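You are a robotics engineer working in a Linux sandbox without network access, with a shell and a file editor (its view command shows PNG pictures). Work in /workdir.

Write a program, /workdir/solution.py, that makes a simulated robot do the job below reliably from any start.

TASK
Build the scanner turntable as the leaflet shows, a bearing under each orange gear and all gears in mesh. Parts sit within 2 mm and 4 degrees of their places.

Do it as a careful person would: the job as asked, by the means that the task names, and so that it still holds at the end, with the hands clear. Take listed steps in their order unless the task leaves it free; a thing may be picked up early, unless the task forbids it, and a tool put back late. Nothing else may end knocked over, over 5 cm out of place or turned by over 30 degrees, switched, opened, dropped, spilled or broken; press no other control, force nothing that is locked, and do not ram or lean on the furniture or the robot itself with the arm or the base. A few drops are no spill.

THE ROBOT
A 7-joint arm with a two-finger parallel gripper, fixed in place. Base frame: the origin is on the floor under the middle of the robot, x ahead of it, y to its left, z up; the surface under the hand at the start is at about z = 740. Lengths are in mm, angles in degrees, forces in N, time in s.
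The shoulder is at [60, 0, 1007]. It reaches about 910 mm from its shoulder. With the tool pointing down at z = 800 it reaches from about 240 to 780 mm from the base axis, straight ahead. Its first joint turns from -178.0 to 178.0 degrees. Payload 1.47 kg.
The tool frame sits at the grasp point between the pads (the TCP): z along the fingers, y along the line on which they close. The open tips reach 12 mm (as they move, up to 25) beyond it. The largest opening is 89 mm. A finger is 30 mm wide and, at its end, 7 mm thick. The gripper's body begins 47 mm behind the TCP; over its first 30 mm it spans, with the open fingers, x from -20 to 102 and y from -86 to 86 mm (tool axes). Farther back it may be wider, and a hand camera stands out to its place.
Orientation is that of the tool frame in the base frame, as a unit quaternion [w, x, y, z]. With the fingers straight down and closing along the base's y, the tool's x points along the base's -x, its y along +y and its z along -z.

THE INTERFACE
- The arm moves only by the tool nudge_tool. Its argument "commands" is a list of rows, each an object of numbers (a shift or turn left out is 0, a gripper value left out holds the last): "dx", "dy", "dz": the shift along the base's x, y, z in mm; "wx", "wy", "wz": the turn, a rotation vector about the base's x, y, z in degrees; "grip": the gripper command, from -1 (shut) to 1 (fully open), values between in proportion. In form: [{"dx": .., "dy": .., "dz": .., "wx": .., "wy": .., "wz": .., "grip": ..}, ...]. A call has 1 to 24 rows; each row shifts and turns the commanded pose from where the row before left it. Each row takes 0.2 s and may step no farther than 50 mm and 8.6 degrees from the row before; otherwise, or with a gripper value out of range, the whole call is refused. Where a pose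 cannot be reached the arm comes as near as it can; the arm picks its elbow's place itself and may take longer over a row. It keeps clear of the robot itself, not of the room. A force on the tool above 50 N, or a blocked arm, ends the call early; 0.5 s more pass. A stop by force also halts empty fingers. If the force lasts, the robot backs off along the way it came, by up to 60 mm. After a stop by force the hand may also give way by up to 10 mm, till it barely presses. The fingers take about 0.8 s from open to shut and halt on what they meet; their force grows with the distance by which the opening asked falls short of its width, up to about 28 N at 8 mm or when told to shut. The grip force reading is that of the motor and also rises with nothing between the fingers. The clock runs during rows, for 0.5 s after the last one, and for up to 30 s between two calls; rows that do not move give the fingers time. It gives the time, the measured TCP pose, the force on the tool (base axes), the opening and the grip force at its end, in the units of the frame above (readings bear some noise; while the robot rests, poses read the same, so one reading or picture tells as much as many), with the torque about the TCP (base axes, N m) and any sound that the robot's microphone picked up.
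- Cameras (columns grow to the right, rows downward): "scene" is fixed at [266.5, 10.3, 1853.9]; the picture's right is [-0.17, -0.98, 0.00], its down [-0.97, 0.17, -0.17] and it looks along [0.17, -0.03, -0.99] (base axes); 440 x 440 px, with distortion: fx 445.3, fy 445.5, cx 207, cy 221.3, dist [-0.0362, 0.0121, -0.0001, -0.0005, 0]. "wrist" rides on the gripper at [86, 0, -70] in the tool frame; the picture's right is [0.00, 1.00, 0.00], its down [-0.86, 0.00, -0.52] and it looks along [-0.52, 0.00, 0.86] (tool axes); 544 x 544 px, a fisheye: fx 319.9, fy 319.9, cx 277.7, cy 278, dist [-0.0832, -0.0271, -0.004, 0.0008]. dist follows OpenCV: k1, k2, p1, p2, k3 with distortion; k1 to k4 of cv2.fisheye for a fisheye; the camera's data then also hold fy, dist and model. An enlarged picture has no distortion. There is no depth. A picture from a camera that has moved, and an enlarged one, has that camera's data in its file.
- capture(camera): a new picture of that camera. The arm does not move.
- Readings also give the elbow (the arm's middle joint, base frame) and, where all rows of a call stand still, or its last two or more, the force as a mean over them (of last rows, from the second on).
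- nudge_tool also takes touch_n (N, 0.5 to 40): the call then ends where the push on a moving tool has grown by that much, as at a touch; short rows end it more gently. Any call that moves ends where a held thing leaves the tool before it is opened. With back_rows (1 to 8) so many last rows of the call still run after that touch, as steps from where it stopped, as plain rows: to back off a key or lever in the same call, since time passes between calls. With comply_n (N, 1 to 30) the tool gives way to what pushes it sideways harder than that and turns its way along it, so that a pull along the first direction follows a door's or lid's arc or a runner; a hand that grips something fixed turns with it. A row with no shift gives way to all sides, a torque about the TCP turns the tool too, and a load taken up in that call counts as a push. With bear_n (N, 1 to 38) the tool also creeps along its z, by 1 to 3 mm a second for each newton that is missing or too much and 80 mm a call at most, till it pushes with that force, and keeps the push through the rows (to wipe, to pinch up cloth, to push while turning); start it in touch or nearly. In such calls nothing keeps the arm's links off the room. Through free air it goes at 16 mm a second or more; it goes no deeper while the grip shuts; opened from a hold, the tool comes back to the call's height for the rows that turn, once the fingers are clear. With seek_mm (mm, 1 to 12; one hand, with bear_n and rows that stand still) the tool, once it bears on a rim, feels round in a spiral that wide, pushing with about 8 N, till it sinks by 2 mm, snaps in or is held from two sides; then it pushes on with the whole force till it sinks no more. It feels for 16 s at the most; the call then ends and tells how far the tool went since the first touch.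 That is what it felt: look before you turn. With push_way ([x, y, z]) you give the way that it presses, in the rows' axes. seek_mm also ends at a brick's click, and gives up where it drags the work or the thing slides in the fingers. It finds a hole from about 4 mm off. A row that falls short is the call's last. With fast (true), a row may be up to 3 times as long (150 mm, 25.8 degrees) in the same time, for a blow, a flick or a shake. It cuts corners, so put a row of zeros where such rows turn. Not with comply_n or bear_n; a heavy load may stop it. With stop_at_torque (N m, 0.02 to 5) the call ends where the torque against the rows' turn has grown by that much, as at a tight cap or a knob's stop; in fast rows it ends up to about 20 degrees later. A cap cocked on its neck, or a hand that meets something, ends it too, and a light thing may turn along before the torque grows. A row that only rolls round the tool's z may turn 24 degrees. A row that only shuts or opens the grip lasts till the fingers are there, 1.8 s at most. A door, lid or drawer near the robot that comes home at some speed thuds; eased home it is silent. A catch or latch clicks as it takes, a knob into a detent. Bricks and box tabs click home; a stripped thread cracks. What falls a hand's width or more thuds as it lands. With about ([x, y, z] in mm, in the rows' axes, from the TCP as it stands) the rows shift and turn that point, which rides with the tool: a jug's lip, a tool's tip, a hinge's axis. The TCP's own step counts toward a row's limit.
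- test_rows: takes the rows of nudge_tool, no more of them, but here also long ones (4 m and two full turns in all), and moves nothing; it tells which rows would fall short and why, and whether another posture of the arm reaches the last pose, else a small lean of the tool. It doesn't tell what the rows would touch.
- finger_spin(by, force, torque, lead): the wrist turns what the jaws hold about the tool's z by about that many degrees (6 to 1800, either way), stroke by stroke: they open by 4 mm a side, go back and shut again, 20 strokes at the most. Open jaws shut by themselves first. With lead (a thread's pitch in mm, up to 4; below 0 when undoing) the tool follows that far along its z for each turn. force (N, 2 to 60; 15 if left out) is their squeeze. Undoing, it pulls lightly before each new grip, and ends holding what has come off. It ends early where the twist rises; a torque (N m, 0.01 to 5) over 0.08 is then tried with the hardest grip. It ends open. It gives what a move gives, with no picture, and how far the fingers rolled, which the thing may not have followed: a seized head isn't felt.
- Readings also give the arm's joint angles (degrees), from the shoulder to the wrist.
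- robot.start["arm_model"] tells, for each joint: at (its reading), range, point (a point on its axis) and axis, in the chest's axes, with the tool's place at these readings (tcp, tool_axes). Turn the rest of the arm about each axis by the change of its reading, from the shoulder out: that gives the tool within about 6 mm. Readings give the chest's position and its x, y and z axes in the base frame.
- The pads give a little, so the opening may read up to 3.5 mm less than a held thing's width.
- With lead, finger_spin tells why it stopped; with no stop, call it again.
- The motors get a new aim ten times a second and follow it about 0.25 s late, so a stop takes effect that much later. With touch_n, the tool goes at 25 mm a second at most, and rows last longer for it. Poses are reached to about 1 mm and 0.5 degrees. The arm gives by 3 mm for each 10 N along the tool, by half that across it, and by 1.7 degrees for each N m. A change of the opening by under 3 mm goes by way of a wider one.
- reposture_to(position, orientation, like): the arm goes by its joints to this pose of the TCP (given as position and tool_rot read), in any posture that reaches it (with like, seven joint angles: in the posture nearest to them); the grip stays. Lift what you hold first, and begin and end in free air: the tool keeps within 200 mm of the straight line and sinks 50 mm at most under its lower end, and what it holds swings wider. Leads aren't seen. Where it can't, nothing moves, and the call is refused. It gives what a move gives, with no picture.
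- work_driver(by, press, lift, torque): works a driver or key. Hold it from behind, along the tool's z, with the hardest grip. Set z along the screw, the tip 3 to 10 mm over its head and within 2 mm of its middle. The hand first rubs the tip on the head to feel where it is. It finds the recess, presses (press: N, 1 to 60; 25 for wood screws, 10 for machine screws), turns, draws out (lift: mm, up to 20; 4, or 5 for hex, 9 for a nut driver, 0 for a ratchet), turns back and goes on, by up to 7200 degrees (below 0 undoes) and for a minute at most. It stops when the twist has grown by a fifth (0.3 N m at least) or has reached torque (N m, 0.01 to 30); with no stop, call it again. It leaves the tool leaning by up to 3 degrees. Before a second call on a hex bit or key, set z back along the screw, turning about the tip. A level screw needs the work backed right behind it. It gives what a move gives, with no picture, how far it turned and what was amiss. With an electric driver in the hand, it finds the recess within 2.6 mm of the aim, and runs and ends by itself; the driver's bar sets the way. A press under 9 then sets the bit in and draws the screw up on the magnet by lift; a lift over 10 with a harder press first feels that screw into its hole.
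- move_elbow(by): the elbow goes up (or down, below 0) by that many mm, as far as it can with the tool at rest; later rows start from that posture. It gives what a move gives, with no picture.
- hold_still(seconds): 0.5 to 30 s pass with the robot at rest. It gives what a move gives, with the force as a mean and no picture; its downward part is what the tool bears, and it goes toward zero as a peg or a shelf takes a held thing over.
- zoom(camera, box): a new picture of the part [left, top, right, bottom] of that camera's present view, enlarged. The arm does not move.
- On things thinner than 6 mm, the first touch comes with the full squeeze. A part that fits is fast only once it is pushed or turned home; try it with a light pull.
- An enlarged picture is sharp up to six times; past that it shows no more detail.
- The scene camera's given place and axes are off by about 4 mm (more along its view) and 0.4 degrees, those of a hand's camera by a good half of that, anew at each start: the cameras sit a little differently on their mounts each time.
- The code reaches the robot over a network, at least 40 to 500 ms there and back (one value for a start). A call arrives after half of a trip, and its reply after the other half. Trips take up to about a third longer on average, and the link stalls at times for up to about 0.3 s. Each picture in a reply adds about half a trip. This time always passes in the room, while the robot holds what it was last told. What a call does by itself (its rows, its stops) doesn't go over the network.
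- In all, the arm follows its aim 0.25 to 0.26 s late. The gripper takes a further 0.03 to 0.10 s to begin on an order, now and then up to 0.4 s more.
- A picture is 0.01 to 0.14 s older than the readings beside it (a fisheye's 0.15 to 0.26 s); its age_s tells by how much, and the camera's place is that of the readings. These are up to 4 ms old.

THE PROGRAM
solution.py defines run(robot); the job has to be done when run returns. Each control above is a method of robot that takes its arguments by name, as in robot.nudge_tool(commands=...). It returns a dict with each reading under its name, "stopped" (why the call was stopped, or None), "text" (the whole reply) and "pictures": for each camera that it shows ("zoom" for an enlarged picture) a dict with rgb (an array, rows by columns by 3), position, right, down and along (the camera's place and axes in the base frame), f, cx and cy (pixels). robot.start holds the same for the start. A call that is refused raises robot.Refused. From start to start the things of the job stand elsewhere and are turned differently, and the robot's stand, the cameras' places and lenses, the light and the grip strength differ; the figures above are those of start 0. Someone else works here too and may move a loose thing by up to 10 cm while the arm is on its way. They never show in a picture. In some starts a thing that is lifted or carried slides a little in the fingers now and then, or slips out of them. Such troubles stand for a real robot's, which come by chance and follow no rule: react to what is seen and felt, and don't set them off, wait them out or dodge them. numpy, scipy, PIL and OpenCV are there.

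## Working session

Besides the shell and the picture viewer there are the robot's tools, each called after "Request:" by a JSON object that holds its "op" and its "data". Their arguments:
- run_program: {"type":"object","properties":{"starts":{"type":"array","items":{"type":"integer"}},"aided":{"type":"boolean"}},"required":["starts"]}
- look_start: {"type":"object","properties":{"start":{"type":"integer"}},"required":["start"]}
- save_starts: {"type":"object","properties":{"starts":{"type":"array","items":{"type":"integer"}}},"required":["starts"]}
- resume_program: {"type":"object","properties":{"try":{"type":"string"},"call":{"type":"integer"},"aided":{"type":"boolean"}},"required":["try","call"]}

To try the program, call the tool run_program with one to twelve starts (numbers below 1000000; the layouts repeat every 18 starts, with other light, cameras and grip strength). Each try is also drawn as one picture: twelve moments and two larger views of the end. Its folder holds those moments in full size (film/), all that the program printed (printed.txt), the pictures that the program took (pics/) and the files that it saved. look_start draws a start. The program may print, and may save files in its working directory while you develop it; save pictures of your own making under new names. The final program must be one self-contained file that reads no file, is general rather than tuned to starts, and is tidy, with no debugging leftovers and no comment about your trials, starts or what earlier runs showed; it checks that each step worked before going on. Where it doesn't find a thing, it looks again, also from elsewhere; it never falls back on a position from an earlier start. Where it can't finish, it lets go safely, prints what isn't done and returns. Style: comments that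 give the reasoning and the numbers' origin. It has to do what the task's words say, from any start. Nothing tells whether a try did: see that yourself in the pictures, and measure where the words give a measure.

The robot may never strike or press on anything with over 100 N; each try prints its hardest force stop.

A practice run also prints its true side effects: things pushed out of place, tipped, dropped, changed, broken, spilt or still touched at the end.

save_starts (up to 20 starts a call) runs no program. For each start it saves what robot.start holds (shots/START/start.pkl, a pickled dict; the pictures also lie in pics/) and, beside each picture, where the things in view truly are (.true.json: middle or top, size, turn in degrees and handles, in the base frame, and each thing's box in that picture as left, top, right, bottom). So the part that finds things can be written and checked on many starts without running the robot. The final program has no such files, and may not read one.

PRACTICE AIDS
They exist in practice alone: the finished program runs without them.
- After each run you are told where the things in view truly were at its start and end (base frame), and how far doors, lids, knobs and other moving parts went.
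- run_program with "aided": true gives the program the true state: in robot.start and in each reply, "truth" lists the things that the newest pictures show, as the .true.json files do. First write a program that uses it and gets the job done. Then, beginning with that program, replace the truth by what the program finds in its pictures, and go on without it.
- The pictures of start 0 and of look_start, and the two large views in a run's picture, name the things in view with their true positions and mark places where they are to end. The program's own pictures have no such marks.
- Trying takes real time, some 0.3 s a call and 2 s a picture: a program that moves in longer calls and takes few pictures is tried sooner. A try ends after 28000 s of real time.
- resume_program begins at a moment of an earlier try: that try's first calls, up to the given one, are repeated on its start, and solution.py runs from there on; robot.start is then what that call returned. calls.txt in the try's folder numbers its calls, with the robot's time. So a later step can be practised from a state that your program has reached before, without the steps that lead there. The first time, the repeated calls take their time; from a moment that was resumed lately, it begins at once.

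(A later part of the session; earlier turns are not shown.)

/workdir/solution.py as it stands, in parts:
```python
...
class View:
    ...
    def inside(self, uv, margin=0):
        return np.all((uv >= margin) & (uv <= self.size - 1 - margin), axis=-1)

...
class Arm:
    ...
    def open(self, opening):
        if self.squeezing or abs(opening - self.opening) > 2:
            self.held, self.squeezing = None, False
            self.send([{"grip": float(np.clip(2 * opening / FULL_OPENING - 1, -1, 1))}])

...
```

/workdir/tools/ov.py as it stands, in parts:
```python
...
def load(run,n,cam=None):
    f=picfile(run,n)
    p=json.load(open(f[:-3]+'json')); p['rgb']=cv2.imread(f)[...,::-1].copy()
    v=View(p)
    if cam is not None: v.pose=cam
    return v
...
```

Request:
{"op": "run_program", "data": {"starts": [110,111,112,113,114,115,116,117,118,119,120,121]}}

```text
start 110: the program ran to its end; ended at 450 s after 302 calls; force stops 0; side effects: none; picture: runs/036_start110/film.png
truly, at the start (base frame, mm): turntable base middle [630.0, 26.0, 770.0], turned -72.0 degrees; ball bearing middle [467.0, 49.0, 743.0], turned 18.0 degrees; planet gear middle [374.0, -7.0, 747.0], turned 20.0 degrees; ball bearing middle [409.0, -143.0, 743.0], turned -73.0 degrees; planet gear middle [762.0, -47.0, 747.0], turned 121.0 degrees; ball bearing middle [474.0, -167.0, 743.0], turned 180.0 degrees; planet gear middle [546.0, -266.0, 747.0], turned 70.0 degrees; sun gear middle [761.0, 102.0, 747.0], turned -94.0 degrees; ring gear middle [691.0, 216.0, 755.0], turned 102.0 degrees; gear keeper middle [563.0, 242.0, 744.0], turned -94.0 degrees; turntable platter middle [665.0, -215.0, 758.0], turned 93.0 degrees
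truly, at the end (base frame, mm): turntable base middle [630.0, 26.0, 770.0], turned -72.0 degrees; turntable platter middle [629.0, 26.0, 814.0], turned 13.0 degrees; leaflet middle [920.0, 37.0, 873.0], turned -91.0 degrees
The bearing is in its place.
The bearing is in its place.
The bearing is in its place.
The sun gear is in its place.
The planet gear is in its place.
The planet gear is in its place.
The planet gear is in its place.
The ring gear is in its place.
The keeper is in its place.
The platter is in its place.
The turntable is built.

start 111: the program ran to its end; ended at 401 s after 309 calls; force stops 0; side effects: none; picture: runs/036_start111/film.png
truly, at the start (base frame, mm): turntable base middle [622.0, 71.0, 770.0], turned -97.0 degrees; ball bearing middle [470.0, 154.0, 743.0], turned 135.0 degrees; planet gear middle [565.0, 206.0, 747.0], turned -29.0 degrees; ball bearing middle [505.0, 311.0, 743.0], turned 177.0 degrees; planet gear middle [363.0, -129.0, 747.0], turned -8.0 degrees; ball bearing middle [742.0, 75.0, 743.0], turned 0.0 degrees; planet gear middle [523.0, -230.0, 747.0], turned -83.0 degrees; sun gear middle [351.0, 56.0, 747.0], turned 97.0 degrees; ring gear middle [665.0, 334.0, 755.0], turned -105.0 degrees; gear keeper middle [523.0, 397.0, 744.0], turned 176.0 degrees; turntable platter middle [650.0, -127.0, 758.0], turned 24.0 degrees
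truly, at the end (base frame, mm): turntable platter middle [623.0, 71.0, 814.0], turned 48.0 degrees; leaflet middle [869.0, 60.0, 873.0], turned -89.0 degrees; magnifying glass middle [820.0, -270.0, 749.0], turned 176.0 degrees; stepper driver middle [564.0, -370.0, 756.0], turned -86.0 degrees; stepper driver middle [516.0, -369.0, 756.0], turned -93.0 degrees; fan bridge middle [665.0, -380.0, 747.0], turned -87.0 degrees
The bearing is in its place.
The bearing is in its place.
The bearing is in its place.
The sun gear is in its place.
The planet gear is in its place.
The planet gear is in its place.
The planet gear is in its place.
The ring gear is in its place.
The keeper is in its place.
The platter is in its place.
The turntable is built.

start 112: the program ran to its end; ended at 430 s after 282 calls; force stops 0; side effects: none; picture: runs/036_start112/film.png
truly, at the start (base frame, mm): turntable base middle [634.0, -22.0, 770.0], turned -107.0 degrees; ball bearing middle [482.0, 234.0, 743.0], turned 70.0 degrees; planet gear middle [477.0, -141.0, 747.0], turned 54.0 degrees; ball bearing middle [522.0, -228.0, 743.0], turned -62.0 degrees; planet gear middle [772.0, -58.0, 747.0], turned 43.0 degrees; ball bearing middle [491.0, -28.0, 743.0], turned 69.0 degrees; planet gear middle [524.0, -307.0, 747.0], turned -14.0 degrees; sun gear middle [584.0, 238.0, 747.0], turned 97.0 degrees; ring gear middle [714.0, 228.0, 755.0], turned 171.0 degrees; gear keeper middle [554.0, 133.0, 744.0], turned 94.0 degrees; turntable platter middle [703.0, -225.0, 758.0], turned 20.0 degrees
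truly, at the end (base frame, mm): turntable base middle [634.0, -22.0, 770.0], turned -107.0 degrees; turntable platter middle [634.0, -22.0, 814.0], turned 43.0 degrees; leaflet middle [919.0, 35.0, 873.0], turned -92.0 degrees; magnifying glass middle [870.0, -370.0, 749.0], turned 176.0 degrees; stepper driver middle [566.0, -469.0, 756.0], turned -93.0 degrees; stepper driver middle [614.0, -470.0, 756.0], turned -86.0 degrees
The bearing is in its place.
The bearing is in its place.
The bearing is in its place.
The sun gear is in its place.
The planet gear is in its place.
The planet gear is in its place.
The planet gear is in its place.
The ring gear is in its place.
The keeper is in its place.
The platter is in its place.
The turntable is built.

start 113: the program ran to its end; ended at 445 s after 293 calls; force stops 0; side effects: none; picture: runs/036_start113/film.png
truly, at the start (base frame, mm): turntable base middle [696.0, 75.0, 770.0], turned 115.0 degrees; ball bearing middle [540.0, 270.0, 743.0], turned -153.0 degrees; planet gear middle [483.0, -13.0, 747.0], turned -144.0 degrees; ball bearing middle [628.0, 232.0, 743.0], turned -134.0 degrees; planet gear middle [404.0, 17.0, 747.0], turned 25.0 degrees; ball bearing middle [533.0, -93.0, 743.0], turned -122.0 degrees; planet gear middle [384.0, -120.0, 747.0], turned -19.0 degrees; sun gear middle [518.0, 105.0, 747.0], turned 129.0 degrees; ring gear middle [612.0, 375.0, 755.0], turned 99.0 degrees; gear keeper middle [454.0, 254.0, 744.0], turned 144.0 degrees; turntable platter middle [712.0, -127.0, 758.0], turned 33.0 degrees; stepper driver middle [566.0, -369.0, 756.0], turned -93.0 degrees; stepper driver middle [568.0, -428.0, 756.0], turned -96.0 degrees; stepper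 driver middle [614.0, -370.0, 756.0], turned -86.0 degrees; antistatic pad middle [590.0, -400.0, 742.0], turned -90.0 degrees; stepper driver middle [613.0, -430.0, 756.0], turned -83.0 degrees
truly, at the end (base frame, mm): turntable platter middle [697.0, 76.0, 814.0], turned 48.0 degrees; leaflet middle [920.0, 16.0, 873.0], turned -89.0 degrees; magnifying glass middle [870.0, -270.0, 749.0], turned 176.0 degrees
The bearing is in its place.
The bearing is in its place.
The bearing is in its place.
The sun gear is in its place.
The planet gear is in its place.
The planet gear is in its place.
The planet gear is in its place.
The ring gear is in its place.
The keeper is in its place.
The platter is in its place.
The turntable is built.

start 114: the program ran to its end; ended at 445 s after 273 calls; force stops 0; side effects: none; picture: runs/036_start114/film.png
truly, at the start (base frame, mm): turntable base middle [604.0, 99.0, 770.0], turned -81.0 degrees; ball bearing middle [473.0, 152.0, 743.0], turned -137.0 degrees; planet gear middle [452.0, -81.0, 747.0], turned -104.0 degrees; ball bearing middle [391.0, 26.0, 743.0], turned 146.0 degrees; planet gear middle [451.0, 72.0, 747.0], turned -164.0 degrees; ball bearing middle [723.0, 105.0, 743.0], turned 103.0 degrees; planet gear middle [497.0, -174.0, 747.0], turned -179.0 degrees; sun gear middle [410.0, 396.0, 747.0], turned -58.0 degrees; ring gear middle [622.0, 318.0, 755.0], turned 163.0 degrees; gear keeper middle [462.0, 248.0, 744.0], turned 18.0 degrees; turntable platter middle [628.0, -82.0, 758.0], turned 0.0 degrees; stepper driver middle [516.0, -319.0, 756.0], turned -93.0 degrees; stepper driver middle [518.0, -378.0, 756.0], turned -96.0 degrees; stepper driver middle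 [564.0, -320.0, 756.0], turned -86.0 degrees; antistatic pad middle [540.0, -350.0, 742.0], turned -90.0 degrees; stepper driver middle [563.0, -380.0, 756.0], turned -83.0 degrees
truly, at the end (base frame, mm): turntable base middle [604.0, 99.0, 770.0], turned -81.0 degrees; turntable platter middle [604.0, 99.0, 814.0], turned -52.0 degrees; leaflet middle [859.0, 120.0, 873.0], turned -90.0 degrees; magnifying glass middle [820.0, -220.0, 749.0], turned 176.0 degrees; stepper driver middle [516.0, -319.0, 756.0], turned -93.0 degrees; stepper driver middle [564.0, -320.0, 756.0], turned -86.0 degrees
The bearing is in its place.
The bearing is in its place.
The bearing is in its place.
The sun gear is in its place.
The planet gear is in its place.
The planet gear is in its place.
The planet gear is in its place.
The ring gear is in its place.
The keeper is in its place.
The platter is in its place.
The turntable is built.

start 115: the program ran to its end; ended at 500 s after 342 calls; force stops 0; side effects: none; picture: runs/036_start115/film.png
truly, at the start (base frame, mm): turntable base middle [586.0, 192.0, 770.0], turned 57.0 degrees; ball bearing middle [391.0, 67.0, 743.0], turned -82.0 degrees; planet gear middle [701.0, -58.0, 747.0], turned 96.0 degrees; ball bearing middle [658.0, 37.0, 743.0], turned 164.0 degrees; planet gear middle [383.0, 128.0, 747.0], turned 144.0 degrees; ball bearing middle [725.0, 103.0, 743.0], turned 93.0 degrees; planet gear middle [431.0, -10.0, 747.0], turned 146.0 degrees; sun gear middle [468.0, 388.0, 747.0], turned 164.0 degrees; ring gear middle [629.0, 398.0, 755.0], turned 160.0 degrees; gear keeper middle [432.0, 219.0, 744.0], turned 73.0 degrees; turntable platter middle [565.0, -73.0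, 758.0], turned -13.0 degrees
truly, at the end (base frame, mm): turntable base middle [586.0, 192.0, 770.0], turned 57.0 degrees; turntable platter middle [586.0, 192.0, 814.0], turned 27.0 degrees; leaflet middle [858.0, 129.0, 873.0], turned -88.0 degrees; magnifying glass middle [820.0, -220.0, 749.0], turned 176.0 degrees
The bearing is in its place.
The bearing is in its place.
The bearing is in its place.
The sun gear is in its place.
The planet gear is in its place.
Looking where it fell: the part slipped out of the fingers.
Trying again: the planet gear is not in its seat.
The planet gear is in its place.
Looking where it fell: the part slipped out of the fingers.
Trying again: the planet gear is not in its seat.
The planet gear is in its place.
The ring gear is in its place.
The keeper is in its place.
The platter is in its place.
The turntable is built.

start 116: the program ran to its end; ended at 420 s after 298 calls; force stops 0; side effects: none; picture: runs/036_start116/film.png
truly, at the start (base frame, mm): turntable base middle [595.0, 240.0, 770.0], turned -97.0 degrees; ball bearing middle [654.0, 388.0, 743.0], turned 178.0 degrees; planet gear middle [720.0, 305.0, 747.0], turned -146.0 degrees; ball bearing middle [730.0, 192.0, 743.0], turned -180.0 degrees; planet gear middle [460.0, -8.0, 747.0], turned 68.0 degrees; ball bearing middle [475.0, 245.0, 743.0], turned -62.0 degrees; planet gear middle [440.0, 113.0, 747.0], turned 116.0 degrees; sun gear middle [449.0, 343.0, 747.0], turned -94.0 degrees; ring gear middle [530.0, 490.0, 755.0], turned -102.0 degrees; gear keeper middle [360.0, 225.0, 744.0], turned 53.0 degrees; turntable platter middle [605.0, -41.0, 758.0], turned 10.0 degrees; stepper driver middle [516.0, -219.0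, 756.0], turned -93.0 degrees; stepper driver middle [564.0, -220.0, 756.0], turned -86.0 degrees; stepper driver middle [518.0, -278.0, 756.0], turned -96.0 degrees; antistatic pad middle [540.0, -250.0, 742.0], turned -90.0 degrees; stepper driver middle [563.0, -280.0, 756.0], turned -83.0 degrees
truly, at the end (base frame, mm): turntable base middle [595.0, 240.0, 770.0], turned -97.0 degrees; ring gear middle [594.0, 240.0, 789.0], turned -127.0 degrees; turntable platter middle [594.0, 239.0, 814.0], turned -57.0 degrees; leaflet middle [866.0, 220.0, 873.0], turned -89.0 degrees
The bearing is in its place.
The bearing is in its place.
The bearing is in its place.
The sun gear is in its place.
The planet gear is in its place.
The planet gear is in its place.
The planet gear is in its place.
The ring gear is in its place.
Trying again: the fingers closed to 0 mm, not on the keeper.
Trying again: the keeper is not where it was.
The keeper is in its place.
The platter is in its place.
The turntable is built.

start 117: the program ran to its end; ended at 480 s after 288 calls; force stops 0; side effects: none; picture: runs/036_start117/film.png
truly, at the start (base frame, mm): turntable base middle [594.0, 52.0, 770.0], turned -85.0 degrees; ball bearing middle [480.0, -63.0, 743.0], turned 75.0 degrees; planet gear middle [401.0, -166.0, 747.0], turned 85.0 degrees; ball bearing middle [732.0, 100.0, 743.0], turned 10.0 degrees; planet gear middle [350.0, 22.0, 747.0], turned 68.0 degrees; ball bearing middle [398.0, -59.0, 743.0], turned 77.0 degrees; planet gear middle [494.0, -136.0, 747.0], turned -99.0 degrees; sun gear middle [448.0, 218.0, 747.0], turned -145.0 degrees; ring gear middle [637.0, 325.0, 755.0], turned 23.0 degrees; gear keeper middle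 [446.0, 35.0, 744.0], turned -109.0 degrees; turntable platter middle [667.0, -119.0, 758.0], turned -93.0 degrees
truly, at the end (base frame, mm): turntable base middle [594.0, 52.0, 770.0], turned -85.0 degrees; turntable platter middle [594.0, 53.0, 814.0], turned -146.0 degrees; leaflet middle [872.0, 68.0, 873.0], turned -88.0 degrees; magnifying glass middle [820.0, -270.0, 749.0], turned 176.0 degrees; stepper driver middle [516.0, -369.0, 756.0], turned -93.0 degrees; stepper driver middle [564.0, -370.0, 756.0], turned -86.0 degrees
The bearing is in its place.
The bearing is in its place.
The bearing is in its place.
Trying again: the sun gear cannot be seated as it is held.
The sun gear is in its place.
The planet gear is in its place.
The planet gear is in its place.
The planet gear is in its place.
The ring gear is in its place.
The keeper is in its place.
The platter is in its place.
The turntable is built.

start 118: the program ran to its end; ended at 416 s after 309 calls; force stops 0; side effects: none; picture: runs/036_start118/film.png
truly, at the start (base frame, mm): turntable base middle [627.0, -16.0, 770.0], turned 104.0 degrees; ball bearing middle [452.0, 177.0, 743.0], turned -44.0 degrees; planet gear middle [383.0, -300.0, 747.0], turned -144.0 degrees; ball bearing middle [776.0, 64.0, 743.0], turned 72.0 degrees; planet gear middle [551.0, -163.0, 747.0], turned -171.0 degrees; ball bearing middle [457.0, -99.0, 743.0], turned -74.0 degrees; planet gear middle [506.0, -261.0, 747.0], turned -155.0 degrees; sun gear middle [517.0, 131.0, 747.0], turned -147.0 degrees; ring gear middle [604.0, 298.0, 755.0], turned 175.0 degrees; gear keeper middle [734.0, 196.0, 744.0], turned -3.0 degrees; turntable platter middle [689.0, -236.0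, 758.0], turned 16.0 degrees
truly, at the end (base frame, mm): turntable base middle [627.0, -15.0, 770.0], turned 104.0 degrees; turntable platter middle [628.0, -15.0, 814.0], turned 44.0 degrees; leaflet middle [926.0, -23.0, 873.0], turned -90.0 degrees; magnifying glass middle [870.0, -370.0, 749.0], turned 176.0 degrees; stepper driver middle [614.0, -470.0, 756.0], turned -86.0 degrees; stepper driver middle [566.0, -469.0, 756.0], turned -93.0 degrees
The bearing is in its place.
The bearing is in its place.
The bearing is in its place.
Trying again: the part slipped out of the fingers.
The sun gear is in its place.
The planet gear is in its place.
The planet gear is in its place.
The planet gear is in its place.
The ring gear is in its place.
The keeper is in its place.
The platter is in its place.
The turntable is built.

start 119: the program ran to its end; ended at 448 s after 286 calls; force stops 0; side effects: none; picture: runs/036_start119/film.png
truly, at the start (base frame, mm): turntable base middle [609.0, -9.0, 770.0], turned -94.0 degrees; ball bearing middle [741.0, -34.0, 743.0], turned -98.0 degrees; planet gear middle [476.0, 80.0, 747.0], turned -53.0 degrees; ball bearing middle [492.0, -177.0, 743.0], turned 121.0 degrees; planet gear middle [478.0, -51.0, 747.0], turned -71.0 degrees; ball bearing middle [438.0, -147.0, 743.0], turned 52.0 degrees; planet gear middle [388.0, -46.0, 747.0], turned 28.0 degrees; sun gear middle [568.0, 203.0, 747.0], turned -127.0 degrees; ring gear middle [580.0, 337.0, 755.0], turned 118.0 degrees; gear keeper middle [658.0, 132.0, 744.0], turned -111.0 degrees; turntable platter middle [658.0, -185.0, 758.0], turned 20.0 degrees
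truly, at the end (base frame, mm): turntable base middle [609.0, -9.0, 770.0], turned -94.0 degrees; turntable platter middle [609.0, -9.0, 814.0], turned 46.0 degrees; leaflet middle [868.0, -30.0, 873.0], turned -90.0 degrees; magnifying glass middle [820.0, -320.0, 749.0], turned 176.0 degrees; stepper driver middle [564.0, -420.0, 756.0], turned -86.0 degrees; stepper driver middle [516.0, -419.0, 756.0], turned -93.0 degrees; fan bridge middle [665.0, -430.0, 747.0], turned -87.0 degrees; antistatic pad middle [540.0, -450.0, 742.0], turned -90.0 degrees; stepper driver middle [563.0, -480.0, 756.0], turned -83.0 degrees; stepper driver middle [518.0, -478.0, 756.0], turned -96.0 degrees
The bearing is in its place.
The bearing is in its place.
The bearing is in its place.
The sun gear is in its place.
The planet gear is in its place.
Trying again: the planet gear is not where it was.
The planet gear is in its place.
The planet gear is in its place.
The ring gear is in its place.
The keeper is in its place.
The platter is in its place.
The turntable is built.

start 120: the program ran to its end; ended at 417 s after 295 calls; force stops 0; side effects: none; picture: runs/036_start120/film.png
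truly, at the start (base frame, mm): turntable base middle [655.0, 162.0, 770.0], turned -86.0 degrees; ball bearing middle [659.0, 419.0, 743.0], turned -95.0 degrees; planet gear middle [413.0, 19.0, 747.0], turned -142.0 degrees; ball bearing middle [521.0, 23.0, 743.0], turned -101.0 degrees; planet gear middle [538.0, 153.0, 747.0], turned -95.0 degrees; ball bearing middle [605.0, 272.0, 743.0], turned 61.0 degrees; planet gear middle [536.0, -62.0, 747.0], turned 145.0 degrees; sun gear middle [587.0, 354.0, 747.0], turned -135.0 degrees; ring gear middle [710.0, 325.0, 755.0], turned -2.0 degrees; gear keeper middle [520.0, 270.0, 744.0], turned 2.0 degrees; turntable platter middle [681.0, -95.0, 758.0], turned 5.0 degrees
truly, at the end (base frame, mm): turntable platter middle [655.0, 162.0, 814.0], turned -35.0 degrees; leaflet middle [916.0, 103.0, 873.0], turned -92.0 degrees
The bearing is in its place.
The bearing is in its place.
The bearing is in its place.
The sun gear is in its place.
The planet gear is in its place.
The planet gear is in its place.
The planet gear is in its place.
The ring gear is in its place.
The keeper is in its place.
The platter is in its place.
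The turntable is built.

start 121: the program ran to its end; ended at 396 s after 284 calls; force stops 0; side effects: none; picture: runs/036_start121/film.png
truly, at the start (base frame, mm): turntable base middle [620.0, 44.0, 770.0], turned -86.0 degrees; ball bearing middle [724.0, 68.0, 743.0], turned -1.0 degrees; planet gear middle [418.0, 23.0, 747.0], turned 35.0 degrees; ball bearing middle [426.0, -192.0, 743.0], turned 167.0 degrees; planet gear middle [483.0, 166.0, 747.0], turned -39.0 degrees; ball bearing middle [590.0, 155.0, 743.0], turned 93.0 degrees; planet gear middle [349.0, -60.0, 747.0], turned -111.0 degrees; sun gear middle [683.0, 223.0, 747.0], turned 131.0 degrees; ring gear middle [596.0, 365.0, 755.0], turned 70.0 degrees; gear keeper middle [369.0, 215.0, 744.0], turned -142.0 degrees; turntable platter middle [585.0, -140.0, 758.0], turned 21.0 degrees; stepper driver middle [516.0, -369.0, 756.0], turned -93.0 degrees; stepper driver middle [564.0, -370.0, 756.0], turned -86.0 degrees; stepper driver middle [518.0, -428.0, 756.0], turned -96.0 degrees; antistatic pad middle [540.0, -400.0, 742.0], turned -90.0 degrees; stepper driver middle [563.0, -430.0, 756.0], turned -83.0 degrees
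truly, at the end (base frame, mm): turntable base middle [621.0, 44.0, 770.0], turned -86.0 degrees; turntable platter middle [621.0, 43.0, 814.0], turned 49.0 degrees; leaflet middle [863.0, 52.0, 873.0], turned -89.0 degrees; magnifying glass middle [820.0, -270.0, 749.0], turned 176.0 degrees; stepper driver middle [564.0, -370.0, 756.0], turned -86.0 degrees; stepper driver middle [516.0, -369.0, 756.0], turned -93.0 degrees; fan bridge middle [665.0, -380.0, 747.0], turned -87.0 degrees; antistatic pad middle [540.0, -400.0, 742.0], turned -90.0 degrees
The bearing is in its place.
The bearing is in its place.
The bearing is in its place.
The sun gear is in its place.
The planet gear is in its place.
The planet gear is in its place.
The planet gear is in its place.
The ring gear is in its place.
The keeper is in its place.
The platter is in its place.
The turntable is built.
```

```bash
cd /workdir && cmp solution.py runs/036_start121/solution.py && echo same && cp solution.py tools/solution_036.py && cat > tools/inside.py <<'E'
import sys,glob,json,cv2,numpy as np
tiles=[]
for d in sorted(glob.glob(f'/workdir/runs/{sys.argv[1]}_*')):
    views=[]
    for f in sorted(glob.glob(d+'/pics/*_zoom.json')):
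        j=json.load(open(f))
        if not 935<j['position'][2]<1000 or j['f']>1000: continue
        im=cv2.imread(f[:-4]+'png'); h,s,v=cv2.split(cv2.cvtColor(im,cv2.COLOR_BGR2HSV)); ok=(s>110)&(v>50)
        views.append(dict(n=f[-13:-10],im=im,red=(ok&((h<5)|(h>170))).sum(),yel=(ok&(h>18)&(h<35)).sum(),org=(ok&(h>=7)&(h<=17)).sum(),blu=(ok&(h>100)&(h<125)).sum()))
    a=max(views,key=lambda v:min(v['red'],2500)*min(v['yel'],6000)/(1+v['org']/3000))
    b=[v for v in views if v['blu']>8000 and v['org']+v['yel']>8000][-2]
    for v in (a,b):
        t=cv2.resize(v['im'],(260,260),interpolation=cv2.INTER_AREA); cv2.putText(t,d.split('start')[-1]+' #'+v['n'],(3,14),0,0.5,(0,255,255),1); tiles.append(t)
cv2.imwrite('/workdir/view/inside.png',np.vstack([np.hstack(tiles[i:i+6]) for i in range(0,len(tiles),6)]))
E
python3 tools/inside.py 036; grep -E "again|Looking|Stopped|Not done" runs/036_*/printed.txt
```

```text
same
runs/036_start115/printed.txt:Looking where it fell: the part slipped out of the fingers.
runs/036_start115/printed.txt:Trying again: the planet gear is not in its seat.
runs/036_start115/printed.txt:Looking where it fell: the part slipped out of the fingers.
runs/036_start115/printed.txt:Trying again: the planet gear is not in its seat.
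runs/036_start116/printed.txt:Trying again: the fingers closed to 0 mm, not on the keeper.
runs/036_start116/printed.txt:Trying again: the keeper is not where it was.
runs/036_start117/printed.txt:Trying again: the sun gear cannot be seated as it is held.
runs/036_start118/printed.txt:Trying again: the part slipped out of the fingers.
runs/036_start119/printed.txt:Trying again: the planet gear is not where it was.
```

View /workdir/view/inside.png

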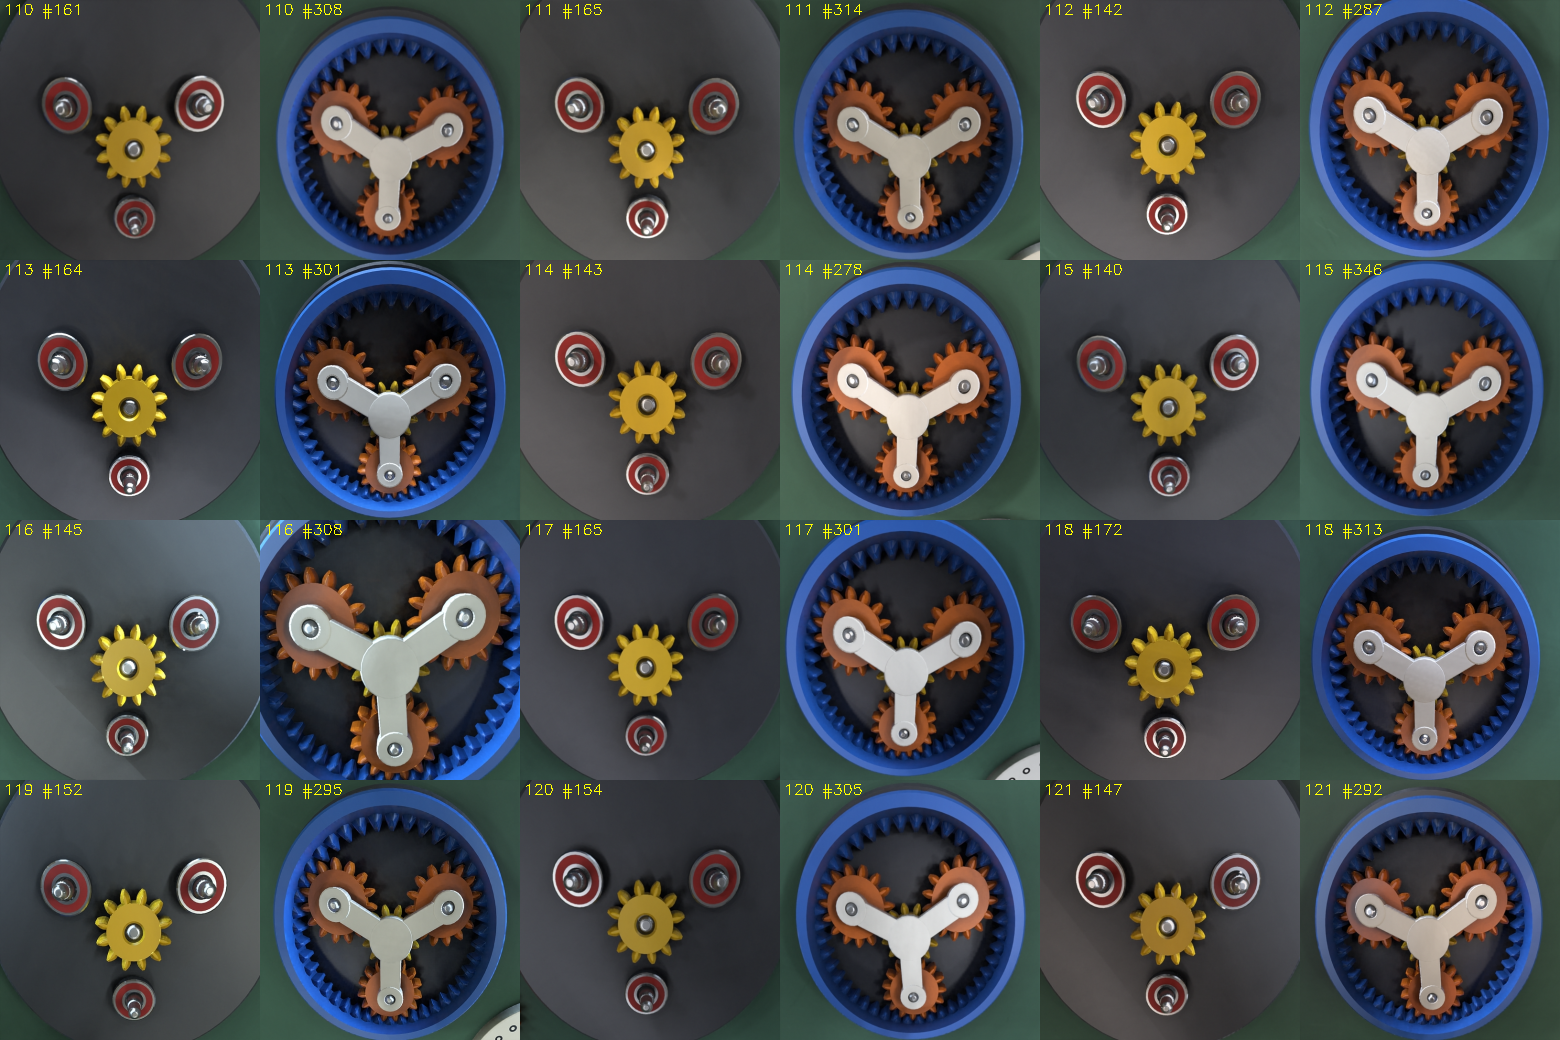

